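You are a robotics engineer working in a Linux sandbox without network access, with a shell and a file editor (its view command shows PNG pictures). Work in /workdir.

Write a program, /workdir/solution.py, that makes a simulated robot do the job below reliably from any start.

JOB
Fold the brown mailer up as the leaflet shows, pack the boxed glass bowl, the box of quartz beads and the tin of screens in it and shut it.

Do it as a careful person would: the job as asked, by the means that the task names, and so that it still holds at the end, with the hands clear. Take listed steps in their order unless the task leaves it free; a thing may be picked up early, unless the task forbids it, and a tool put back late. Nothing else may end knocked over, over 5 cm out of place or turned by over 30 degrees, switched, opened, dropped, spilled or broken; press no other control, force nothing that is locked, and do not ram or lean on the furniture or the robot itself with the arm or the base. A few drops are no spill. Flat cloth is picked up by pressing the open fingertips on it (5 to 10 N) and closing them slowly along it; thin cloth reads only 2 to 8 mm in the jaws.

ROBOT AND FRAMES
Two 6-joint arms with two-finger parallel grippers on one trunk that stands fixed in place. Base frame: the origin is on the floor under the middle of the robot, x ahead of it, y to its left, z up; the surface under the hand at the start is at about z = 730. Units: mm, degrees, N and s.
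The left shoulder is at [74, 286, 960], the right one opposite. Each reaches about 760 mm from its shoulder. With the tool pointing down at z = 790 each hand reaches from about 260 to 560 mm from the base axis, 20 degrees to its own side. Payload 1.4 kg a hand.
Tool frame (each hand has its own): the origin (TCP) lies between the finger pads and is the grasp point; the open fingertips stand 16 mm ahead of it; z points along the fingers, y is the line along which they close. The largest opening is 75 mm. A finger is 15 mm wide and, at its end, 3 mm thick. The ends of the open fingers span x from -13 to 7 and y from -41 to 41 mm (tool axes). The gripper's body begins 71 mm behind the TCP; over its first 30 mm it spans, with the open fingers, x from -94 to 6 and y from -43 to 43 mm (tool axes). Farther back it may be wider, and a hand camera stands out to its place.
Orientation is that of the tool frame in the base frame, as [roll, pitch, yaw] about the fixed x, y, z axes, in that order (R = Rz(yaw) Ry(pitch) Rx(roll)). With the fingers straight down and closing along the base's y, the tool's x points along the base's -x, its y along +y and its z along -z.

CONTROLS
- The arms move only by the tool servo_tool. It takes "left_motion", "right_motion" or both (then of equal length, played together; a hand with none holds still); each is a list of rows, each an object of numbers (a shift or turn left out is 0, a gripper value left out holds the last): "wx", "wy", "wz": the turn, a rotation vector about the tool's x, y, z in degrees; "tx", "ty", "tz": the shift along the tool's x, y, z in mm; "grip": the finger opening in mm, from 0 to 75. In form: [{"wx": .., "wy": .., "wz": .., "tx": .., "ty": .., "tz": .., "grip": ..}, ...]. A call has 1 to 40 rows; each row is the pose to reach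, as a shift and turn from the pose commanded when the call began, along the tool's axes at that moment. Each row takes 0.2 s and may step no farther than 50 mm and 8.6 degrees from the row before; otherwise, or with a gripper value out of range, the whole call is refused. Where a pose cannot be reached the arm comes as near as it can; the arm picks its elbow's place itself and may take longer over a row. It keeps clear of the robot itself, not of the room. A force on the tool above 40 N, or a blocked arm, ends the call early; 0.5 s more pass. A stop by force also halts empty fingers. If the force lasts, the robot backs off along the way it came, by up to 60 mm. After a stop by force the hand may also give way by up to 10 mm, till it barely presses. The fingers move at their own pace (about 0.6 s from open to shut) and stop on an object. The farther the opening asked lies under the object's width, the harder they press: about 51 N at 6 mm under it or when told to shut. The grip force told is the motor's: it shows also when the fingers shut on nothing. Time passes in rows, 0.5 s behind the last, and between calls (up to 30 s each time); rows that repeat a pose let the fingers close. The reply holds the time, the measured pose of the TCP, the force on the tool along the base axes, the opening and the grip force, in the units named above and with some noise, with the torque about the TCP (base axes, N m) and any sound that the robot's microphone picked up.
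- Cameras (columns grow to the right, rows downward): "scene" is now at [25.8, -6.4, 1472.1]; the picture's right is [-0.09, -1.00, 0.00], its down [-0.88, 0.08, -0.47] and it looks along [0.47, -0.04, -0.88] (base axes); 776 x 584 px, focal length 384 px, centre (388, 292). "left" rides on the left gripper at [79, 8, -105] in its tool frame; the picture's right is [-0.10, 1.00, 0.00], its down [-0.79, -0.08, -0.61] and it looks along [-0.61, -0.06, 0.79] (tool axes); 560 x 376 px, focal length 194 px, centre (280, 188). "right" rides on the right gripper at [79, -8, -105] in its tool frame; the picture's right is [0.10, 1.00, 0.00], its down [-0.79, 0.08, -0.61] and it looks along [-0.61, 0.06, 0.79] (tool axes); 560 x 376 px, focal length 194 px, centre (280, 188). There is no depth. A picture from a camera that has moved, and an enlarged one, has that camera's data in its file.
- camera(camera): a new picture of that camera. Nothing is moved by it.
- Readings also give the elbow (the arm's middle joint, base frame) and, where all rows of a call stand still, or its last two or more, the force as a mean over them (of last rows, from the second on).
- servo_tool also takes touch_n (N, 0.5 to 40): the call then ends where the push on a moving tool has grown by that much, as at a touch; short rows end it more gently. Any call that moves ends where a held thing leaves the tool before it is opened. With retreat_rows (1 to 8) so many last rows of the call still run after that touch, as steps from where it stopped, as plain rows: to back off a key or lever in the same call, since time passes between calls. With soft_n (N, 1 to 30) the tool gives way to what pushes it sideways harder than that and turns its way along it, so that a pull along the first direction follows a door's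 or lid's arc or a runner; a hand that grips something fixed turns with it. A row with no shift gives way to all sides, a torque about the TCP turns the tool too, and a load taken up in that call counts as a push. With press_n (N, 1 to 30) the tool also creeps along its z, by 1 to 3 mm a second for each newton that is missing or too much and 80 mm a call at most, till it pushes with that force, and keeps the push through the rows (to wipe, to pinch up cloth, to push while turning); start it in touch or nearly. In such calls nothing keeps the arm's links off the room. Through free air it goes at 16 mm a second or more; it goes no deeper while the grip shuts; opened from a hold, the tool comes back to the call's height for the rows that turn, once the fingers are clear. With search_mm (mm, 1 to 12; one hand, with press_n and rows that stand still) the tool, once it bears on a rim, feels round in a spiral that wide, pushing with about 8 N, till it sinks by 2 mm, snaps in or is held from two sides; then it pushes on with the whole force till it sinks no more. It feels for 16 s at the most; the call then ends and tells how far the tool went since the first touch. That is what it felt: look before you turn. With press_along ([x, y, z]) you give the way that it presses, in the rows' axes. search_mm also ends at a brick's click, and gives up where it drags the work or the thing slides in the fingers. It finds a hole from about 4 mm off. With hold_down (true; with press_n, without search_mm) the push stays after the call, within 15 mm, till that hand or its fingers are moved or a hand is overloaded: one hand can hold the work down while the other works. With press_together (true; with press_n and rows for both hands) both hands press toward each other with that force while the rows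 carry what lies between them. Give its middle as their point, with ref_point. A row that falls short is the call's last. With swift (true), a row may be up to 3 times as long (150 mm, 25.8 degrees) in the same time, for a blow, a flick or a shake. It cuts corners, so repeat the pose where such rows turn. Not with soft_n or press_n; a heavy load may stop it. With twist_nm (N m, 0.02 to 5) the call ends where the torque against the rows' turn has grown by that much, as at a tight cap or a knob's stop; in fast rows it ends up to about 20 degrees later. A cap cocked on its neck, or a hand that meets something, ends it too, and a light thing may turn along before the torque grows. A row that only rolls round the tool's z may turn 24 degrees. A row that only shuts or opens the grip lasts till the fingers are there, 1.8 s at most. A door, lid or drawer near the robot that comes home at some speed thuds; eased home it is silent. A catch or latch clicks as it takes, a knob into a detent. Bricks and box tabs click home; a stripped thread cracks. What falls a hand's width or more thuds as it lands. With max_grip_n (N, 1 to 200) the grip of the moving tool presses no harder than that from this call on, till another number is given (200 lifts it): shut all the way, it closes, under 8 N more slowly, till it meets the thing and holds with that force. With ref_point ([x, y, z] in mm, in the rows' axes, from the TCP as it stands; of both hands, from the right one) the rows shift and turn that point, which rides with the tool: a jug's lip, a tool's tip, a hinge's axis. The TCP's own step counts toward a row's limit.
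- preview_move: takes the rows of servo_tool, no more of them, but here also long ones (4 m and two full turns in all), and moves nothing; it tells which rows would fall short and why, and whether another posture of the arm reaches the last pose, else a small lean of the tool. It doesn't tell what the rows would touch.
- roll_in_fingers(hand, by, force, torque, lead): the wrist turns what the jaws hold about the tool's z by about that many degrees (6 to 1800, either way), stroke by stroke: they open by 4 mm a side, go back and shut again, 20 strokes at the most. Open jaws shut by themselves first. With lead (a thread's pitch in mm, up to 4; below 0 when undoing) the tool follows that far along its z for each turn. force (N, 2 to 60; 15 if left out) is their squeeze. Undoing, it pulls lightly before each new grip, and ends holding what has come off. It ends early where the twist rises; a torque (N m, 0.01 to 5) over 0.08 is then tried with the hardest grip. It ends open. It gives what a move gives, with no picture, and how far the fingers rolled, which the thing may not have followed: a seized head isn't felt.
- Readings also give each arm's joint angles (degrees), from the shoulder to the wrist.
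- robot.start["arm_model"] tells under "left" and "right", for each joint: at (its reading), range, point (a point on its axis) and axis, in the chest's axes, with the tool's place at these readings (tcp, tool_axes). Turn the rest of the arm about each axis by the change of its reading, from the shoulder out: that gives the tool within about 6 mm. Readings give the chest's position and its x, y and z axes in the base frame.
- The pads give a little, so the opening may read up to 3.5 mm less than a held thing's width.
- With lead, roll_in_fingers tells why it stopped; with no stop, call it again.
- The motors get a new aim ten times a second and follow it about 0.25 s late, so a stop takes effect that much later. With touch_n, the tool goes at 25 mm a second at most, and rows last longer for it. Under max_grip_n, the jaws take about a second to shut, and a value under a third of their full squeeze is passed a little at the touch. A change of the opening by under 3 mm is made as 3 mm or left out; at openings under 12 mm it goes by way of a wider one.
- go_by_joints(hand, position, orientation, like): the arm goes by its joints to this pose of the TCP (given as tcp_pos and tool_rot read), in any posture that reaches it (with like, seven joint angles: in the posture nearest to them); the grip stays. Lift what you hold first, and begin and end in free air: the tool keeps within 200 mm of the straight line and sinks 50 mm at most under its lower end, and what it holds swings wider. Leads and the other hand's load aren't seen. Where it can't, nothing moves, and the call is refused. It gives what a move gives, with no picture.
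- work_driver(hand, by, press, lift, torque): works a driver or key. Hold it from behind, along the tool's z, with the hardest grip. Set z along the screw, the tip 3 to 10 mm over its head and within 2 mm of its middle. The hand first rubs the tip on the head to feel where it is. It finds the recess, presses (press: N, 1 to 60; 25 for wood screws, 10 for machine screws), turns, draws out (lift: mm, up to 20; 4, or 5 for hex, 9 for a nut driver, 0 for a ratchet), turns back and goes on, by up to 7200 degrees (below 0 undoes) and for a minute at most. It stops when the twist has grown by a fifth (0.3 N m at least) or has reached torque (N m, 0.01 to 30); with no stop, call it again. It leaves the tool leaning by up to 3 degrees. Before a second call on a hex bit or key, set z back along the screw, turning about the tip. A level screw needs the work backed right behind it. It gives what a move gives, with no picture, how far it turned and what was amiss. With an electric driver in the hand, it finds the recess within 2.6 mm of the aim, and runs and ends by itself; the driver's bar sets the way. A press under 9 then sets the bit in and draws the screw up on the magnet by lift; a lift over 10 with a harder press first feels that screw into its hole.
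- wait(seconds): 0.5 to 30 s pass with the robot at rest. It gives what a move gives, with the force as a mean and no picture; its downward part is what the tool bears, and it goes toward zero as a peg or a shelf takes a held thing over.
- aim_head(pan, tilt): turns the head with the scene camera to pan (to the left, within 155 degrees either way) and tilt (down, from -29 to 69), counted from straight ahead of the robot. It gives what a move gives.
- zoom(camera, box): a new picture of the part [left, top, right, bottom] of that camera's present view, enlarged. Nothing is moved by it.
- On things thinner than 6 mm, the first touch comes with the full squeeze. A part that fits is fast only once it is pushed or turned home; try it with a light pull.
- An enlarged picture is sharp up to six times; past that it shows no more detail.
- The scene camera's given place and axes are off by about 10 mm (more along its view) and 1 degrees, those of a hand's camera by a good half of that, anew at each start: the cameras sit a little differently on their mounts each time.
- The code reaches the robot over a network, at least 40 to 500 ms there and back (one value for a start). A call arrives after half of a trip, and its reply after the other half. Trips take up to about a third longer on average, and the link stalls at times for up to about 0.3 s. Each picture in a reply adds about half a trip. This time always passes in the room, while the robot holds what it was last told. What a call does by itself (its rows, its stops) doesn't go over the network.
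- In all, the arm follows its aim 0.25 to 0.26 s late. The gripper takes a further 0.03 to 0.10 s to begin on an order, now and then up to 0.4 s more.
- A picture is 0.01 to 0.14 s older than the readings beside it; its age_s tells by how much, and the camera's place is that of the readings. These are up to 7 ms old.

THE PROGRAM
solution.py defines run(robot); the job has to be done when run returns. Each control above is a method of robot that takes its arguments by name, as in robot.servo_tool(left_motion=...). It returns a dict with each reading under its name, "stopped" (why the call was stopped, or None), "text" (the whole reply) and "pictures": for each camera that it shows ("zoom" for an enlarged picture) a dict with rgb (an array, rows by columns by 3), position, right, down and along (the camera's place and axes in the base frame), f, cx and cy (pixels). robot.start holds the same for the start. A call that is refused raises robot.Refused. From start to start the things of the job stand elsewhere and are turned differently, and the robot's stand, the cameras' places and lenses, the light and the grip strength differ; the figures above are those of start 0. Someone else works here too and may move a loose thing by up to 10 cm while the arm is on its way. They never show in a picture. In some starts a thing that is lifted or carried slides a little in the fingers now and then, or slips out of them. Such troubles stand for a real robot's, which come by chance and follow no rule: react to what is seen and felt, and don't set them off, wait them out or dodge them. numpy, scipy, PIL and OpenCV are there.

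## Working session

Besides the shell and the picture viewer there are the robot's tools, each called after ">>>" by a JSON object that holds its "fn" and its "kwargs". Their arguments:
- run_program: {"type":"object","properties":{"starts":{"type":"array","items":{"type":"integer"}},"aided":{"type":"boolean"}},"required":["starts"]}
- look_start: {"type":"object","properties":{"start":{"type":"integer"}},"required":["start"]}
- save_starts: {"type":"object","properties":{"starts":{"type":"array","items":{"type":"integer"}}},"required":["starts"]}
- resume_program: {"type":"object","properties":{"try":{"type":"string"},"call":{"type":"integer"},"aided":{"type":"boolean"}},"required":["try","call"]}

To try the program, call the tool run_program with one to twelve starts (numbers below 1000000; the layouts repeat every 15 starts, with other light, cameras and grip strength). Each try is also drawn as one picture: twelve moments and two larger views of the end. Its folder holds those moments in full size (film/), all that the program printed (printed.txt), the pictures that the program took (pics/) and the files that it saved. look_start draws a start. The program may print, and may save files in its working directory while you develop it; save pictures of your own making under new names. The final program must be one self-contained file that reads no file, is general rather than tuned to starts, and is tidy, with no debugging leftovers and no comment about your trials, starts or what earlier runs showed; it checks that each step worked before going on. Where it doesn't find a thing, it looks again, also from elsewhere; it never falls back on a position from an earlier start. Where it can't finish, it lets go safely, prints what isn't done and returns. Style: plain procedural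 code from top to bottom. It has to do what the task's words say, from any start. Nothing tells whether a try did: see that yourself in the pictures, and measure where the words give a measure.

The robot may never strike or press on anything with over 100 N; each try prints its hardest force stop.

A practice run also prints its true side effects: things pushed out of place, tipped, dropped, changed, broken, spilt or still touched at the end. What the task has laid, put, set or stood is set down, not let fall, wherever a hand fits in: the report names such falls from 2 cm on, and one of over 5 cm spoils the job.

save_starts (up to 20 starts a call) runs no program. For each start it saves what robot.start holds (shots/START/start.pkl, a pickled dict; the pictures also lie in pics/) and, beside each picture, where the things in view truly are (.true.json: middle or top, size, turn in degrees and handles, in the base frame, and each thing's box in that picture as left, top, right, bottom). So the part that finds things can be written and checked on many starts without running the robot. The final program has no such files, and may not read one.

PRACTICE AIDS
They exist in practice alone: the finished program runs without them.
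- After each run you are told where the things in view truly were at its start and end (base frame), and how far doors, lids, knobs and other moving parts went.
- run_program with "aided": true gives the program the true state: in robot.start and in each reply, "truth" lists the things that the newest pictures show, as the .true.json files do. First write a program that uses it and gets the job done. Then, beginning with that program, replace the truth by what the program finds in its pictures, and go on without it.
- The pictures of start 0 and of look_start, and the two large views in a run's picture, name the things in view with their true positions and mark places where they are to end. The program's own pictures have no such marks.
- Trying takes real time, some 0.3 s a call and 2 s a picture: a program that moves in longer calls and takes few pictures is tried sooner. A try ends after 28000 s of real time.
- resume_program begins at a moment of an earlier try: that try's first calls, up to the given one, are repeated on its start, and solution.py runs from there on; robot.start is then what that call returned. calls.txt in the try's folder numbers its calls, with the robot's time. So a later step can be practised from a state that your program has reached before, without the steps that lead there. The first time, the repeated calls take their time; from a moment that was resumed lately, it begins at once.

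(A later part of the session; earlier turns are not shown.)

>>> {"fn": "resume_program", "kwargs": {"try": "079_start0", "call": 318, "aided": true}}

```text
start 0: the program ran to its end; ended at 893 s after 17 calls; force stops 0; side effects: spares mailer flap is still touched; picture: runs/080_start0/film.png
truly, at the start (base frame, mm): brown mailer middle [441.0, 68.0, 731.0], turned -83.0 degrees; boxed glass bowl middle [322.0, -175.0, 742.0], turned 13.0 degrees; brown mailer inside top [445.0, 68.0, 733.0], turned -83.0 degrees; box of quartz beads middle [299.0, -296.0, 739.0], turned -43.0 degrees; tin of screens middle [421.0, -313.0, 739.0], turned -63.0 degrees; brown mailer front wall middle [349.0, 57.0, 731.0], turned to 0.0 degrees (shut 90.0, open 0.0); brown mailer right front ear middle [364.0, -65.0, 731.0], turned to -0.0 degrees (shut 90.0, open 0.0); brown mailer left front ear middle [336.0, 178.0, 731.0], turned to -0.0 degrees (shut 90.0, open 0.0); brown mailer right inner wall middle [464.0, -130.0, 731.0], turned to 0.0 degrees (shut 90.0, open 0.0); brown mailer right wall top middle [460.0, -96.0, 731.0], turned to 0.0 degrees (shut 90.0, open 0.0); brown mailer right outer wall middle [456.0, -62.0, 731.0], turned to 0.0 degrees (shut 90.0, open 0.0); brown mailer left outer wall middle [426.0, 197.0, 731.0], turned to 0.0 degrees (shut 90.0, open 0.0); brown mailer left wall top middle [422.0, 231.0, 731.0], turned to 0.0 degrees (shut 90.0, open 0.0); mailer leaflet middle [649.0, -285.0, 863.0], turned -90.0 degrees; brown mailer back wall middle [534.0, 78.0, 731.0], turned to -0.0 degrees (shut 90.0, open 0.0); brown mailer left inner wall middle [418.0, 265.0, 731.0], turned to 0.0 degrees (shut 90.0, open 0.0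)
truly, at the end (base frame, mm): brown mailer middle [445.0, 53.0, 731.0], turned -54.0 degrees; boxed glass bowl middle [466.0, 1.0, 745.0], turned 35.0 degrees; box of quartz beads middle [401.0, 86.0, 742.0], turned 35.0 degrees; tin of screens middle [428.0, 45.0, 741.0], turned 119.0 degrees; brown mailer tuck flap middle [401.0, 22.0, 866.0], turned to -64.4 degrees (shut 90.0, open 0.0); brown mailer lid middle [448.0, 55.0, 816.0], turned to 67.7 degrees (shut 90.0, open 0.0); brown mailer left lid wing middle [390.0, 121.0, 795.0], turned to 88.6 degrees (shut 90.0, open 0.0); brown mailer left wall top middle [389.0, 130.0, 795.0], turned to 88.6 degrees (shut 90.0, open 0.0); brown mailer front wall middle [394.0, 17.0, 763.0], turned to 89.5 degrees (shut 90.0, open 0.0); brown mailer right lid wing middle [491.0, -20.0, 795.0], turned to 91.6 degrees (shut 90.0, open 0.0); brown mailer left inner wall middle [391.0, 127.0, 764.0], turned to 90.7 degrees (shut 90.0, open 0.0); brown mailer left outer wall middle [387.0, 133.0, 763.0], turned to 89.6 degrees (shut 90.0, open 0.0); brown mailer right wall top middle [500.0, -24.0, 795.0], turned to 86.8 degrees (shut 90.0, open 0.0); brown mailer back wall middle [494.0, 88.0, 763.0], turned to 91.2 degrees (shut 90.0, open 0.0); brown mailer right front ear middle [472.0, -44.0, 762.0], turned to 89.5 degrees (shut 90.0, open 0.0); brown mailer right inner wall middle [498.0, -21.0, 764.0], turned to 92.5 degrees (shut 90.0, open 0.0)
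truly, parts that move: brown mailer front wall turns from 90 (shut) to 0 (open) degrees: 0 at the start, 0 to 89.7 on the way, 89.5 at the end; brown mailer right front ear turns from 90 (shut) to 0 (open) degrees: -0 at the start, -0 to 89.5 on the way, 89.5 at the end; brown mailer left front ear turns from 90 (shut) to 0 (open) degrees: -0 at the start, -0 to -0 on the way, -0 at the end; brown mailer right inner wall turns from 90 (shut) to 0 (open) degrees: 0 at the start, 0 to 93 on the way, 92.5 at the end; brown mailer right wall top turns from 90 (shut) to 0 (open) degrees: 0 at the start, 0 to 88.1 on the way, 86.8 at the end; brown mailer right outer wall turns from 90 (shut) to 0 (open) degrees: 0 at the start, 0 to 89.6 on the way, 89.6 at the end; brown mailer left outer wall turns from 90 (shut) to 0 (open) degrees: 0 at the start, 0 to 89.6 on the way, 89.6 at the end; brown mailer left wall top turns from 90 (shut) to 0 (open) degrees: 0 at the start, 0 to 89.2 on the way, 88.6 at the end
on l [ 54.  20. 214.] F [ 3. -0.  1.] box[403, 23, 731],-2,0 
(0.7, 80) l [ 40.  22. 188.] F [ 1. -1.  4.] tuck=80 lid=6  
45.6
(0.7, 100) l [ 37.  22. 174.] F [ 5. -2.  5.] tuck=102  
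42.6
(0.7, 118) l [ 37.  23. 163.] F [-2.  0.  6.] tuck=120 lid=8  
36.8
(15, 118) l [ 21.  22. 151.] F [-2.  2.  3.] back=91 tuck=124 lid=12  
36.8
(30, 118) l [  8.  21. 136.] F [-3.  4.  3.] tuck=127 lid=21  
41.4
(45, 118) l [ -8.  21. 119.] F [ 3. -2.  5.] wingL=86 lid=35 box[402, 23, 731],-2,0 
43.4
(58, 118) l [-24.  21.  96.] F [ 3. -1.  2.] wingL=88 tuck=121 lid=56 box[401, 23, 731],-2,0 
47.2
(65, 118) l [-28.  21.  84.] F [ 1. -2.  4.] tuck=119 lid=65  
47.2
(72, 118) l [-30.  20.  74.] F [-1. -1.  3.] tuck=116 lid=72 box[402, 23, 731],-2,0 
48.2
MOVED 15 [402, 23] -2 -> [398, 24] -1 ['shut:583', 'do:320', 'go:318']
open l [-34.  19.  86.] F [ 4. -3. -1.] tuck=88 lid=53 box[398, 24, 731],-1,0 
MOVED 16 [398, 24] -1 -> [389, 24] 1 ['shut:583', 'do:320', 'go:318']
up l [-51.  20. 146.] F [ 1.  1. -3.] tuck=74 lid=39 box[389, 24, 731],1,0 
MOVED 17 [389, 24] 1 -> [445, 53] 36 ['shut:585', 'do:320', 'go:318']
gave up box shoved 17 ([445, 53, 731], -54, 0)
```

```bash
cd /workdir; wc -l dev/*.py; cat dev/base.py dev/model.py
```

```text
   94 dev/base.py
   41 dev/calib.py
   56 dev/dry.py
    7 dev/ev.py
    4 dev/exp.py
   17 dev/exp_fc.py
    6 dev/exp_full.py
   17 dev/geo0.py
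   72 dev/geom.py
   20 dev/kin.py
    6 dev/lg.py
    1 dev/lib.py
   81 dev/model.py
   11 dev/mont.py
  124 dev/motion.py
   42 dev/opt.py
  180 dev/seq.py
   21 dev/t_cal.py
   19 dev/t_cal2.py
   13 dev/t_col.py
   21 dev/t_col2.py
   24 dev/t_col3.py
   44 dev/t_err.py
   14 dev/t_k.py
   21 dev/t_lay.py
   10 dev/t_stiff.py
  966 total
import numpy as np, cv2, pickle, time, os
from scipy.spatial.transform import Rotation as Ro, Slerp
np.set_printoptions(precision=1,suppress=True,linewidth=200)
A=lambda *v: np.array(v,float)
def unit(v): v=np.asarray(v,float); return v/np.linalg.norm(v)
def rot(ax,deg): return Ro.from_rotvec(unit(ax)*np.radians(deg)).as_matrix()
def rpy(e): return Ro.from_euler('xyz',e,degrees=True).as_matrix()
def to_rpy(R): return Ro.from_matrix(R).as_euler('xyz',degrees=True).tolist()
def frame(z,x):
    z=unit(z); x=unit(np.asarray(x,float)-z*np.dot(x,z)); return np.array([x,np.cross(z,x),z]).T

# ---------------------------------------------------------------- arm model
BASE={'left':A(60,300,960),'right':A(60,-300,960)}
def ik(h,P,R):
    """joint angles q1,q2,q3,q4,q5,q6 and the margin to the nearest limit"""
    W=P-166.3*R[:,2]-44*R[:,0]-BASE[h]
    az=np.arctan2(W[1],W[0]); e=A(np.cos(az),np.sin(az),0); n=A(-e[1],e[0],0)
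    z=R[:,2]; f=unit(z-n*(z@n)); up=np.cross(f,n)
    pitch=np.degrees(np.arctan2(-f[2],f@e))
    Q=W-74*f-20*e; r,hh=Q@e,Q[2]; d=np.hypot(r,hh); L1,L2=264,np.hypot(245,60)
    c=(d*d-L1*L1-L2*L2)/(2*L1*L2); b=np.arccos(np.clip(c,-1,1))
    q2=np.degrees(np.arctan2(r,hh)-np.arctan2(L2*np.sin(b),L1+L2*np.cos(b)))
    q3=np.degrees(b+np.arctan2(60,245)); q4=(90+pitch-q2-q3+180)%360-180
    q5=np.degrees(np.arcsin(z@n)); q6=np.degrees(np.arctan2(R[:,0]@np.cross(z,-up),R[:,0]@-up))
    q=A(np.degrees(az),q2,q3,q4,q5,q6)
    m=min(118-q2,q2+88,175-q3,88-abs(q4),88-abs(q5),118-abs(q6),(L1+L2-d)/2)
    return q,m

S={'cmd':{}, 'r':None, 'robot':None}
HANDS=('left','right')
def read(h): r=S['r']; return A(*r[h+'_tcp_pos']),rpy(r[h+'_tool_rot'])
def call(name,**kw):
    r=getattr(S['robot'],name)(**kw)
    if 'left_tcp_pos' in r: S['r']=r
    return r
def begin(robot):
    S['robot']=robot; S['r']=robot.start
    if 'left_tcp_pos' not in robot.start: call('wait',seconds=0.5)
    for h in HANDS: S['cmd'][h]=read(h)
def jump(h,P,R):
    r=call('go_by_joints',hand=h,position=[float(v) for v in P],orientation=to_rpy(R)); S['cmd'][h]=(A(*P),R); return r
def densify(paths,step,turn):
    n=len(next(iter(paths.values()))); out={h:[] for h in paths}; last={h:S['cmd'][h] for h in paths}
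    for i in range(n):
        k=1
        for h in paths:
            P,R=paths[h][i][:2]; k=max(k,np.linalg.norm(P-last[h][0])/step,np.degrees(Ro.from_matrix(last[h][1].T@R).magnitude())/turn)
        k=int(np.ceil(k-1e-6))
        for h in paths:
            P,R=paths[h][i][:2]; g=paths[h][i][2] if len(paths[h][i])>2 else None; P0,R0=last[h]; w=Ro.from_matrix(R0.T@R).as_rotvec()
            out[h]+=[(P0+(P-P0)*j/k,R0@Ro.from_rotvec(w*j/k).as_matrix(),g) for j in range(1,k+1)]; last[h]=(P,R)
    return out
def rows(h,path):
    P0,R0=S['cmd'][h]; o=[]
    for P,R,g in path:
        d=dict(zip(('tx','ty','tz','wx','wy','wz'),map(float,[*(R0.T@(P-P0)),*Ro.from_matrix(R0.T@R).as_rotvec(degrees=True)])))
        if g is not None: d['grip']=float(g)
        o.append(d)
    return o
def move(paths,step=30,turn=8,**kw):
    d=densify(paths,step,turn); n=len(next(iter(d.values())))
    for i in range(0,n,40):
        r=call('servo_tool',**{h+'_motion':rows(h,d[h][i:i+40]) for h in d},**kw)
        for h in d: S['cmd'][h]=d[h][i:i+40][-1][:2]
        for h in d:
            for k in r:
                if k.startswith(h+' hand out of reach'): print('SHORT',h,len(LOG),r[k]); S['cmd'][h]=read(h)
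        if r['stopped']:
            print('STOP',r['stopped'][:80])
            for h in d: S['cmd'][h]=read(h)
            if 'touch_n' not in kw and 'held thing' not in r['stopped']: raise Done('stop')
            break
    return r
def zoom_at(P,mm,cam=None,name='scene'):
    cam=cam or S['cam']
    q=np.array([cam['right'],cam['down'],cam['along']])@(np.array(P)-cam['position'])
    u,v=q[:2]/q[2]*cam['f']+[cam['cx'],cam['cy']]; w=mm*cam['f']/q[2]
    return call('zoom',camera=name,box=[u-w,v-w*.752,u+w,v+w*.752])
def extra(r):
    return ' | '.join(l for l in r['text'].split('\n') if not l.startswith(('left_','right_','chest','head','clock','left joints','right joints')))
def angles(r):
    return {t['name'][13:]:t['now'] for t in r.get('truth',[]) if 'now' in t and abs(t['now'])>0.4}
def box_truth(r):
    for t in r.get('truth',[]):
        if t['name']=='brown mailer': return [int(v) for v in t['centre']],int(t['yaw']),t['tilt']
def say(tag,h):
    r=S['r']; P,R=read(h); Pc,Rc=S['cmd'][h]
    print(tag,h[0],P,'e',P-Pc,'F',A(*r[h+'_ft_force']),extra(r),angles(r),box_truth(r))
LOG=[]
_call=call
def call(name,**kw):
    r=_call(name,**kw)
    LOG.append((name,{k:v for k,v in kw.items()},{k:v for k,v in r.items() if k!='pictures'},dict(S['cmd']))); return r
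def dump(): pickle.dump(LOG,open('log.pkl','wb'))

# ---------------------------------------------------------------- the mailer
from scipy.optimize import least_squares
from scipy.ndimage import map_coordinates
TABLE=730.0; MID=1.5
def _mirror(half): return half+[(x,-y) for x,y in half[::-1]]
# name: parent, hinge point, direction from the hinge into the panel, outline
PANELS={'base':(None,None,None,_mirror([(-61.5,98),(61.5,98)])),
 'front':('base',(-61.5,0),(-1,0),_mirror([(-113.5,0),(-116.6,7.4),(-124.3,10.9),(-124.3,95),(-61.5,95)])),
 'back':('base',(61.5,0),(1,0),_mirror([(61.5,95),(124.5,95)])),
 'lid':('back',(124.5,0),(1,0),_mirror([(124.5,87.4),(244,87.4)])),
 'tuck':('lid',(244,0),(1,0),_mirror([(244,82.5),(280.2,82),(289,80.6),(295.1,76.2),(300,69),(301.9,60.4)]))}
for _s,_n in ((1,'L'),(-1,'R')):
    _f=lambda pts:[(x,_s*y) for x,y in pts]
    _ear=[(122,95),(120.3,127),(106.5,152),(68.5,152),(64.8,148.2),(64.8,95)]
    PANELS.update({'fear'+_n:('front',(0,95*_s),(0,_s),_f([(-x,y) for x,y in _ear])),
     'bear'+_n:('back',(0,95*_s),(0,_s),_f(_ear)),
     'outer'+_n:('base',(0,98*_s),(0,_s),_f([(-62.7,98),(-62.7,161.5),(62.7,161.5),(62.7,98)])),
     'top'+_n:('outer'+_n,(0,161.5*_s),(0,_s),_f([(-58.8,161.5),(-58.5,168.3),(58.5,168.3),(58.8,161.5)])),
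     'inner'+_n:('top'+_n,(0,168.3*_s),(0,_s),_f([(-58.5,168.3),(-55.6,228.5),(55.6,228.5),(58.5,168.3)])),
     'wing'+_n:('lid',(0,87.4*_s),(0,_s),_f([(127,87.4),(130.4,100.6),(139.7,113.5),(157.1,128.5),(178.2,140.8),(218.3,140.8),(236.7,87.4)]))})
SLOTS=[[(a*19.7,b*89.4),(a*19.7,b*94),(a*44.8,b*94),(a*44.8,b*89.4)] for a in (1,-1) for b in (1,-1)]
def rigid(R=np.eye(3),t=(0,0,0)): T=np.eye(4); T[:3,:3]=R; T[:3,3]=t; return T
def put(T,p): return np.asarray(p,float)@T[:3,:3].T+T[:3,3]
def box_frame(x,y,yaw): return rigid(rot((0,0,1),yaw),(x,y,TABLE))
def fold(ang):
    T={}
    for n,(par,p,d,_) in PANELS.items():
        if par is None: T[n]=np.eye(4); continue
        R=rot((d[1],-d[0],0),ang.get(n,0)); c=A(*p,MID); T[n]=T[par]@rigid(R,c-R@c)
    return T
def inside(poly,p): return cv2.pointPolygonTest(np.float32(poly),(float(p[0]),float(p[1])),False)>0
def cut_edges(step=4):
    """points on the cut edges: panel, point, outward normal"""
    out=[]
    for n,poly,sign in [(n,v[3],1) for n,v in PANELS.items()]+[('base',s,-1) for s in SLOTS]:
        for a,b in zip(poly,poly[1:]+poly[:1]):
            a,b=A(*a),A(*b); L=np.linalg.norm(b-a)
            if L<6: continue
            nr=A(b[1]-a[1],a[0]-b[0])/L
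            if inside(poly,(a+b)/2+nr*.3)==(sign>0): nr=-nr
            k=max(1,int(L/step))
            for t in (np.arange(k)+.5)/k:
                p=a+(b-a)*t
                if sign<0 or not any(inside(v[3],p+nr*.6) for v in PANELS.values()): out.append((n,p,nr))
    return out
EDGES=cut_edges()
def flat_outline():
    E=[(p,nr) for n,p,nr in EDGES if not any(inside(v[3],p+nr*4.2) for v in PANELS.values())]
    return np.array([[*p,3] for p,_ in E]),np.array([[*nr,0] for _,nr in E])
FLAT=flat_outline()
# ---------------------------------------------------------------- cameras
def cam_pose(pic): return rigid(np.array([pic['right'],pic['down'],pic['along']]).T,pic['position'])
def project(pic,T,P):
    q=(np.asarray(P,float)-T[:3,3])@T[:3,:3]
    return q[...,:2]/np.maximum(q[...,2:],1)*pic['f']+[pic['cx']-.5,pic['cy']-.5]
def card_image(pic):
    g=cv2.GaussianBlur(pic['rgb'].astype('f4'),(0,0),.8); return g[...,0]-g[...,2],g
def nudge(T,d,about): R=Ro.from_rotvec(np.radians(d[3:6])).as_matrix(); return rigid(R,about-R@about+d[:3])@T
def find_edges(img,uv,nrm,reach):
    """offset along each normal where card gives way to the mat"""
    c,g=img; s=np.arange(-reach-3,reach+3.01,.5); xy=uv[:,None]+s[None,:,None]*nrm[:,None]
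    smp=lambda im:map_coordinates(im,[xy[...,1],xy[...,0]],order=1,cval=np.nan)
    v=smp(c); d=np.nan_to_num(v[:,:-2]-v[:,2:]); d[:,:5]=0; d[:,-5:]=0
    i=np.clip(d.argmax(1),5,d.shape[1]-6); k=np.arange(len(i)); a,b,cc=d[k,i-1],d[k,i],d[k,i+1]
    off=s[i+1]+.25*(a-cc)/np.minimum(a-2*b+cc,-1e-3)
    r,gr=smp(g[...,0]),smp(g[...,1]); j=np.minimum(i+8,len(s)-1)
    ok=(b>4)&(b>=a)&(b>=cc)&(gr[k,j]>r[k,j]*1.12)&(r[k,i-5]>gr[k,i-5]*1.03)
    return off,ok
def fit_camera(pic,T,P,N,reaches=(16,10,6,3,3)):
    img=card_image(pic); h,w=img[0].shape; c=P.mean(0)
    for reach in reaches:
        uv=project(pic,T,P); t=project(pic,T,P+np.cross(N,(0,0,1)))-uv; nr=np.c_[t[:,1],-t[:,0]]
        nr/=np.linalg.norm(nr,axis=1)[:,None]+1e-9; nr*=np.sign(((project(pic,T,P+N)-uv)*nr).sum(1))[:,None]
        off,ok=find_edges(img,uv,nr,reach); ok&=((P-T[:3,3])@T[:3,2]>20)
        if ok.sum()<30: return T,0,9,None
        tg=(uv+off[:,None]*nr)[ok]
        f=lambda d:np.r_[((project(pic,nudge(T,d,c),P[ok])-tg)*nr[ok]).sum(1),d*.01]
        r=least_squares(f,np.zeros(6),loss='cauchy',f_scale=reach/6); T=nudge(T,r.x,c)
    e=r.fun[:-6]; good=np.abs(e)<1
    return T,good.sum(),np.sqrt(np.mean(e[good]**2)),(np.flatnonzero(ok),e,tg,nr[ok],r.jac)
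```

```bash
cd /workdir; cat dev/calib.py dev/geom.py dev/motion.py
```

```text
# ---------------------------------------------------------------- the arms' errors
def joint_axes(h,T):
    R=T[:3,:3]; W=put(T,(-44,0,-166.3)); q,_=ik(h,T[:3,3],R); az,sh=np.radians(q[:2])
    e=A(np.cos(az),np.sin(az),0); n=A(-e[1],e[0],0); Z=A(0,0,1); f=unit(R[:,2]-n*(R[:,2]@n)); S0=BASE[h]+20*e
    return [(Z,BASE[h]),(n,S0),(n,S0+264*(np.sin(sh)*e+np.cos(sh)*Z)),(n,W-74*f),(np.cross(f,n),W),(R[:,2],W)]
def sag(h,T,ax):
    p=[a[1] for a in ax]; W=p[4]
    loads=[(1.47,(p[1]+p[2])/2,1),(0.98,(p[2]+p[3])/2,2),(0.47,(p[3]+W)/2,3),(0.4,W,4),(0.7,put(T,(-36,0,-96)),5)]
    return A(0,.03,.06,.36,1.15,0)*[sum(np.cross(c-o,A(0,0,-9.81e-3*m))@a for m,c,k in loads if k>=j) for j,(a,o) in enumerate(ax)]
def true_tool(h,T,err,ax=None,sg=None):
    ax=ax or joint_axes(h,T); dq=err[:6]+(sag(h,T,ax) if sg is None else sg)
    for (a,p),d in zip(ax[::-1],dq[::-1]):
        R=cv2.Rodrigues(a*np.radians(d))[0]; T=rigid(R,p-R@p)@T
    return nudge(T,err[6:12],BASE[h])
def mount(pic,T,err): M=np.linalg.inv(T)@cam_pose(pic); return M@nudge(np.eye(4),err[12:18],np.zeros(3))
def true_camera(h,T,pic,err): return true_tool(h,T,err)@mount(pic,T,err)
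def read_for(h,T,err):
    C=T
    for _ in range(3): C=T@np.linalg.inv(true_tool(h,C,err))@C
    return C
ERR_SPREAD=A(1,1,1,2,2,3, 4,4,4,.7,1,.7, 4,4,12,1,1,1)
TIP_SEEN=A(5.5,0,16)
def find_tip(pics):
    g=np.max([card_image(p)[0] for p in pics],axis=0)[130:200,255:305]
    g=cv2.resize(g,None,fx=8,fy=8,interpolation=cv2.INTER_CUBIC)
    dark=g<(np.median(g[:80])+np.percentile(g[-120:,170:230],50))/2
    _,lab=cv2.connectedComponents(dark.astype('u1')); blob=lab==np.bincount(lab[-1][lab[-1]>0]).argmax()
    top=np.flatnonzero(blob.any(1))[0]; col=np.nonzero(blob[top+8:top+32])[1].mean()
    return A(255+(col+.5)/8-.5,130+top/8-.5)
def fit_errors(h,views,tip,pic):
    """views: (read tool pose, picture, camera pose found in the picture)"""
    pre=[(T,joint_axes(h,T)) for T,_,_ in views]; pre=[(T,ax,sag(h,T,ax)) for T,ax in pre]
    def res(err):
        o=[err/ERR_SPREAD*.6]
        for (T,ax,sg),(_,p,C) in zip(pre,views):
            M=mount(p,T,err); G=true_tool(h,T,err,ax,sg); D=C@np.linalg.inv(G@M); tp=put(G,(0,0,16))
            o+=[put(D,tp)-tp,5*np.degrees(cv2.Rodrigues(D[:3,:3])[0].ravel())]
        if tip is not None: o.append((project(pic,M,TIP_SEEN)-tip)*[2,1.5])
        return np.concatenate(o)
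    r=least_squares(res,np.zeros(18),loss='soft_l1'); return r.x,r.fun[18:18+6*len(views)].reshape(-1,6)
# offline geometry checks (not part of the solution)
from scipy.spatial.distance import cdist
import functools
@functools.lru_cache(None)
def hand_balls(w,side):
    o=[]
    for z in (14,10,6,1,-4,-10,-17,-25,-33,-42,-52,-62):
        t=np.interp(z,[-71,-60,-12,16],[27,27,7,2.6]); r=min(t/2,7); x0=np.interp(z,[-71,-55,-40,16],[-94,-94,-55,-6])
        for x in np.linspace(x0+r,7-r,int((7-x0)/max(r*1.6,4))+2):
            for s in (1,-1):
                for y in {w/2+r,w/2+t-r}: o.append((x,s*y,z,r))
    for x in np.linspace(-86,-2,7):
        for y in np.linspace(-35,35,6): o.append((x,y,-79,9))
    o+=[(-44,0,z,31) for z in (-110,-130,-150)]+[(-88,0,-93,9)]+[(x,0,-122,6) for x in range(-10,80,10)]
    o+=[(83+a,8*side+b,-115,14) for a in (-7,7) for b in (-9,9)]
    return np.array(o)
def arm_balls(h,T,w):
    b=hand_balls(round(w),1 if h=='left' else -1); R=T[:3,:3]; q,_=ik(h,T[:3,3],R); az,sh=np.radians(q[:2]); e=A(np.cos(az),np.sin(az),0); n=A(-e[1],e[0],0)
    f=unit(R[:,2]-n*(R[:,2]@n)); u=np.cross(f,n); W=put(T,(-44,0,-166.3)); J=W-74*f; E=BASE[h]+20*e+264*(np.sin(sh)*e+np.cos(sh)*A(0,0,1))
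    ex=[(*(J+f*(-27+102*t)+u*(10+61*t)),32) for t in np.linspace(0,1,5)]+[(*(J+52*f),41)]+[(*(J+(E-J)*t),30) for t in np.linspace(0,1,9)]
    return np.r_[np.c_[put(T,b[:,:3]),b[:,3]],ex]
def arm_gap(TL,wl,TR,wr):
    a,b=arm_balls('left',TL,wl),arm_balls('right',TR,wr); return (cdist(a[:,:3],b[:,:3])-a[:,3:]-b[:,3]).min()
def poly_dist(poly,p):
    a=np.array(poly,float); b=np.roll(a,-1,0); d=b-a; t=np.clip(((p[:,None]-a)*d).sum(-1)/((d*d).sum(-1)+1e-9),0,1)
    D=np.linalg.norm(p[:,None]-a-t[...,None]*d,axis=-1).min(1)
    y=p[:,1:2]; cr=((a[:,1]>y)!=(b[:,1]>y))&(p[:,:1]<a[:,0]+d[:,0]*(y-a[:,1])/np.where(d[:,1]==0,1e-9,d[:,1]))
    return np.where(cr.sum(1)%2,0,D)
def card_gaps(h,B,T,w,ang,skip_tip=0):
    b=arm_balls(h,B@T,w); P=put(np.linalg.inv(B),b[:,:3]); k=np.linalg.norm(P-put(T,(0,0,16)),axis=1)>skip_tip; P,r=P[k],b[k,3]; o={'table':(P[:,2]-r).min()}
    for n,F in fold(ang).items():
        q=put(np.linalg.inv(F),P); o[n]=(np.hypot(poly_dist(PANELS[n][3],q[:,:2]),np.maximum(abs(q[:,2]-1.5)-1.5,0))-r).min()
    return o
def check(tag,B,ang,near=8,**hands):
    s=tag
    for h,(T,w,*_) in hands.items():
        G=B@T; q,m=ik(h,G[:3,3],G[:3,:3]); g=card_gaps(h,B,T,w,ang)
        s+=f' | {h[0]} m{m:.0f} q{q[3]:.0f},{q[4]:.0f},{q[5]:.0f} '+' '.join(f'{k}{v:.0f}' for k,v in g.items() if v<near)
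    if len(hands)==2: s+=f" | gap {arm_gap(B@hands['left'][0],hands['left'][1],B@hands['right'][0],hands['right'][1]):.0f}"
    print(s)
def draw(B,ang,views=((0,-1,.0),(-1,0,0),(0,0,1),(-.6,-.5,.6)),**hands):
    tiles=[]
    for v in views:
        v=unit(v); r=unit(np.cross((0,0,1),v)) if abs(v[2])<.99 else A(0,-1,0); u=np.cross(v,r); im=np.full((330,380,3),255,'u1'); it=[]
        px=lambda P:np.int32(np.c_[190+(P-A(0,0,90))@r*.65,175-(P-A(0,0,90))@u*.65])
        for h,(T,w,*_) in hands.items():
            b=arm_balls(h,B@T,w); P=put(np.linalg.inv(B),b[:,:3])
            for p,rr in zip(P,b[:,3]): it.append((p@v,'c',px(p[None])[0],rr,(200,80,80) if h=='left' else (80,80,200)))
        for n,F in fold(ang).items(): P=put(F,[(*p,1.5) for p in PANELS[n][3]]); it.append((1e3,'p',px(P),0,0))
        for d,k,p,rr,c in sorted(it,key=lambda t:t[0]):
            if k=='c': cv2.circle(im,tuple(map(int,p)),max(1,int(rr*.65)),c,-1); cv2.circle(im,tuple(map(int,p)),max(1,int(rr*.65)),tuple(x*.7 for x in c),1)
            else: cv2.polylines(im,[p],True,(0,130,0),1)
        tiles.append(im)
    return np.hstack(tiles)
def show(*ims): cv2.imwrite('/tmp/a.png',np.vstack(ims)[...,::-1])

def sweep(tag,Bs,frames,near=6):
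    """frames: list of (angles, {hand: pose}); prints the worst margins over frames and box poses"""
    o={}
    def low(k,v,where):
        if k not in o or v<o[k][0]: o[k]=(v,where)
    for j,b in enumerate(Bs):
        B=box_frame(*b)
        for i,(a,hands) in enumerate(frames):
            for h,(T,w,*_) in hands.items():
                G=B@T; q,m=ik(h,G[:3,3],G[:3,:3]); k='q4' if abs(88-abs(q[3])-m)<.01 else 'q5' if abs(88-abs(q[4])-m)<.01 else 'q6' if abs(118-abs(q[5])-m)<.01 else 'reach'
                low(h[0]+':'+k,m-10,(j,i)); bl=arm_balls(h,G,w)
                low(h[0]+':body',(np.hypot(np.maximum(bl[:,0]-150,0),np.maximum(bl[:,2]-893,0))-bl[:,3]).min()-15,(j,i))
                if j==0:
                    for n,v in card_gaps(h,B,T,w,a,14).items(): low(h[0]+':'+n,v,(j,i))
            if len(hands)==2: low('gap',arm_gap(B@hands['left'][0],hands['left'][1],B@hands['right'][0],hands['right'][1])-12,(j,i))
    print(tag,*[f'{k}={v:.0f}@{w[0]},{w[1]}' for k,(v,w) in o.items() if v<near])

# ---------------------------------------------------------------- true poses
def sind(a): return np.sin(np.radians(a))
def cosd(a): return np.cos(np.radians(a))
def read_T(h): P,R=read(h); return rigid(R,P)
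def now(h): return true_tool(h,read_T(h),S['err'][h])
def here(h): return np.linalg.inv(S['B'])@now(h)
def tool(p,z,x,off=(0,0,16)):
    R=frame(z,x); return rigid(R,A(*p)-R@A(*off))
def pose(p,z,x,w=0,out=None,F=None,deep=0):
    """fingertip at p (with `out`: the inner face of the finger on that side); F is the push it gives"""
    off=A(0,0 if out is None else np.sign(frame(z,x)[:,1]@A(*out))*w/2,16-deep)
    return tool(p,z,x,off),w,off,F
GIVE=np.degrees(1/A(270,300,300,18,14.4,10.8))+A(0,.03,.06,.36,1.15,0)
def cmd_of(h,T,off=None,F=None):
    C=read_for(h,S['B']@T,S['err'][h])
    if F is not None:
        ax=joint_axes(h,C); tp=put(C,off); F=S['B'][:3,:3]@A(*F)
        for (a,p),g in zip(ax[::-1],GIVE[::-1]):
            R=cv2.Rodrigues(a*np.radians(g*(a@np.cross(tp-p,F))/1000))[0]; C=rigid(R,p-R@p)@C
    return C[:3,3],C[:3,:3]
def go(left=None,right=None,**kw):
    paths={}
    for h,L in (('left',left),('right',right)):
        if L is None: continue
        L=L if isinstance(L,list) else [L]
        paths[h]=[(*cmd_of(h,T,off,F),w) for T,w,off,F in L]; S['off',h]=L[-1][2]
        m=min((ik(h,P,R)[::-1] for P,R,_ in paths[h]),key=lambda t:t[0])
        if m[0]<3: print('MARGIN',h,round(m[0]),m[1].round())
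    r=move(paths,**kw)
    return r
def do(h,L,**kw): return go(**{h:L},**kw)
def fk(h,q):
    az,q2,q3,q4,q5,q6=q; e=A(cosd(az),sind(az),0); n=A(-e[1],e[0],0); Z=A(0,0,1); d=lambda a:sind(a)*e+cosd(a)*Z
    f=d(q2+q3+q4); W=BASE[h]+20*e+264*d(q2)+np.hypot(245,60)*d(q2+q3-np.degrees(np.arctan2(60,245)))+74*f
    up=np.cross(f,n); z=cosd(q5)*f+sind(q5)*n; x=-cosd(q6)*up-sind(q6)*np.cross(z,up); R=np.array([x,np.cross(z,x),z]).T
    return W+166.3*z+44*x,R
def swing(h,P,R,w=None):
    """by the joints, in rows"""
    a,b=ik(h,*S['cmd'][h])[0],ik(h,P,R)[0]; n=int(np.abs(b-a).max()/6)+2
    return move({h:[(*fk(h,a+(b-a)*t),w) for t in np.linspace(0,1,n)[1:]]},step=45)
def clear(h,Ts,tag,w=0):
    S.setdefault('ang',{}).update(true_angles()); o={}
    for i,T in enumerate(Ts):
        g=card_gaps(h,S['B'],T,w,S['ang'],22); g['arm']=arm_gap(*[v for k in HANDS for v in ((S['B']@T if k==h else now(k)),S['r'][k+'_width'])])-8
        for k,v in g.items():
            if v<4 and v<o.get(k,(9,))[0]: o[k]=(v,i)
    if o: print('NEAR',tag,h,len(LOG),[f.name for f in traceback.extract_stack() if f.filename.endswith('solution.py')][2:-1],*[f'{k}={v:.0f}@{i}/{len(Ts)}' for k,(v,i) in o.items()])
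NAMES={'front wall':'front','back wall':'back','lid':'lid','tuck flap':'tuck'}
for _h,_n in (('left','L'),('right','R')): NAMES.update({f'{_h} {k}':v+_n for k,v in (('front ear','fear'),('back ear','bear'),('outer wall','outer'),('wall top','top'),('inner wall','inner'),('lid wing','wing'))})
def true_angles(): return {NAMES[t['name'][13:]]:t['now'] for t in S['r'].get('truth',[]) if 'now' in t and t['name'][13:] in NAMES}
def hop(h,p):
    P,R=cmd_of(h,p[0]); a,b=ik(h,*S['cmd'][h])[0],ik(h,P,R)[0]
    clear(h,[np.linalg.inv(S['B'])@true_tool(h,rigid(*fk(h,a+(b-a)*t)[::-1]),S['err'][h]) for t in np.linspace(0,1,12)[1:]],'hop',p[1])
    return swing(h,P,R,p[1])
PARK={'left':(A(230,540,1000),rpy([180,0,-130])),'right':(A(230,-540,1000),rpy([180,0,130]))}
def park(h): swing(h,*PARK[h])
def shift(h,d,w=None):
    P,R=read(h); return move({h:[(P+S['B'][:3,:3]@A(*d),R,w)]})
def tip(h): return put(here(h),S['off',h])
SHORT={'left':'L','right':'R','front':'f','back':'b','wall':'','ear':'e','outer':'o','inner':'i','top':'t','lid':'lid','wing':'w','tuck':'tuck','flap':''}
def tell(tag,h):
    r=S['r']; last=S.setdefault('told',{}); ch={k:v for k,v in S['ang'].items() if abs(v-last.get(k,0))>1.4}; last.update(ch)
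    b=box_truth(r); bb='' if b==S.get('toldb') or not b else f'box{b[0]},{b[1]+90},{b[2]}'; S['toldb']=b or S.get('toldb')
    print(tag,h[0],tip(h).round(),'F',(S['B'][:3,:3].T@A(*r[h+'_ft_force'])).round(),*[f'{k}={v:.0f}' for k,v in ch.items()],bb,' '.join(l[:90] for l in extra(r).split(' | ') if l and not l.startswith(('stops so','right hand out','left hand out'))))
def truth_frame():
    t={t['name']:t for t in S['r']['truth']}
    if 'brown mailer' not in t: return S['B']
    m=t['brown mailer']; pts=[((0,0),m['centre'])]+[(p,t['brown mailer '+n]['pivot']) for n,p in (('front wall',(-61.5,0)),('back wall',(61.5,0)),('left outer wall',(0,98)),('right outer wall',(0,-98))) if 'brown mailer '+n in t]
    f=lambda v:np.r_[np.ravel([put(box_frame(*v),(*p,0))[:2]-q[:2] for p,q in pts]),(v[2]-m['yaw']-90+180)%360-180]
    return box_frame(*least_squares(f,[*m['centre'][:2],m['yaw']+90]).x)
def ang(n): return S['ang'].get(NAMES.get(n,n),0)
def setup(robot,s=0,B=(441,68,7)):
    begin(robot); S['err']=pickle.load(open(f'/workdir/runs/009_start{s}/err.pkl','rb')); S['B']=box_frame(*B); S['B']=truth_frame()
    S['cam']=pickle.load(open(f'/workdir/shots/{s}/start.pkl','rb'))['pictures']['scene']
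def lp(p,az,tilt,spin,w=0,out=None,F=None,deep=0,edge=0):
    """the hand stands toward az from the tip, tilted so far from the vertical; spin is where its camera points"""
    R=rot((-sind(az),cosd(az),0),tilt); R=frame(R@A(0,0,-1),R@A(cosd(spin),sind(spin),0))
    off=A(edge,0 if out is None else np.sign(R[:,1]@A(*out))*w/2,16-deep)
    return rigid(R,A(*p)-R@off),w,off,F
def on(panel,a,p,d=0):
    """a point of the flat blank where the fold takes it, d off its outer face"""
    return put(fold(a)[panel],(p[0],p[1],-d))
def where(B): return A(*B[:2,3],np.degrees(np.arctan2(B[1,0],B[0,0])))
def both(f): return {h:f(s) for h,s in (('left',1),('right',-1))}
def ramp(t,*pairs): return np.interp(t,pairs[0::2],pairs[1::2])
def drag(goal,N=8,mu=.7,tilt=0):
    S['B']=truth_frame(); D=lambda s,z,F=None:lp((-20,s*135,z),s*100,tilt,180-s*(60 if tilt else 20),0,F=F)
    a=where(S['B']); hop('left',D(1,50)); hop('right',D(-1,50)); go(**both(lambda s:[D(s,10),D(s,3,(0,0,-N))]),step=8)
    paths={h:[] for h in HANDS}; B0,B1=S['B'],box_frame(*goal)
    for t in np.linspace(0,1,12):
        S['B']=box_frame(*(a+(A(*goal)-a)*t))
        for h,s in (('left',1),('right',-1)):
            v=S['B'][:3,:3].T@unit(put(B1,(-20,s*130,0))-put(B0,(-20,s*130,0)))
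            T,w,off,F=D(s,3,v*N*mu+(0,0,-N)); paths[h].append((*cmd_of(h,T,off,F),w))
    move(paths,step=8); go(**both(lambda s:[D(s,3,(0,0,-N/2)),D(s,8),D(s,50)]),step=5); S['B']=truth_frame(); print(goal,where(S['B']))
def lowest(p,az,tilt,spin,w=0,F=None):
    """like lp, with the fingertips' lowest corner at p"""
    R=lp(p,az,tilt,spin)[0][:3,:3]; off=A(-np.sign(R[2,0])*5*min(1,abs(R[2,0])*10)+.5,-np.sign(R[2,1])*(w/2+2)*min(1,abs(R[2,1])*10),16)
    return rigid(R,A(*p)-R@off),w,off,F
def hold(h,p,az,tilt,spin,N=14,w=0):
    H=lambda z,F=None:lowest((*p,z),az,tilt,spin,w,F)
    hop(h,H(70)); do(h,[H(12),H(3)]); do(h,H(3,(0,0,-N)),step=5); S['held',h]=H; S['weight',h]=N; clear(h,[H(3)[0]],'hold')
def unhold(h,z=60):
    H=S['held',h]; do(h,[H(5),H(10)],step=5); do(h,H(z))
import traceback
_call2=call
def call(name,**kw):
    r=_call2(name,**kw); S.setdefault('ang',{}).update(true_angles()); b=box_truth(r); o=S.get('seenb')
    if b:
        if o and (np.hypot(b[0][0]-o[0][0],b[0][1]-o[0][1])>2.5 or abs(b[1]-o[1])>1.5) and S.get('loud'):
            print('MOVED',len(LOG),o[0][:2],o[1]+90,'->',b[0][:2],b[1]+90,[f'{f.name}:{f.lineno}' for f in traceback.extract_stack()[:-2] if f.filename.endswith('solution.py')][-3:])
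        S['seenb']=b
        if S.get('strict') and not b[2] and (np.hypot(*(A(*b[0][:2])-S['B'][:2,3]))>25 or abs((b[1]+90-where(S['B'])[2]+180)%360-180)>12): raise Done(f'box shoved {len(LOG)} {b}')
    return r
class Done(Exception): pass
def run(robot):
    try: main(robot)
    except Done as e: print('gave up',e)
    dump()
def grasp(T,p,az,w,deep=0,flip=1,F=None,d=1.5):
    """jaws astride a panel with frame T, the tips at its point p, the hand standing toward az in the panel's plane"""
    z=-A(cosd(az),sind(az),0); R=T[:3,:3]@frame(z,flip*A(-sind(az),cosd(az),0)); off=A(0,0,16-deep)
    return rigid(R,put(T,(*p,d))-R@off),w,off,F
```

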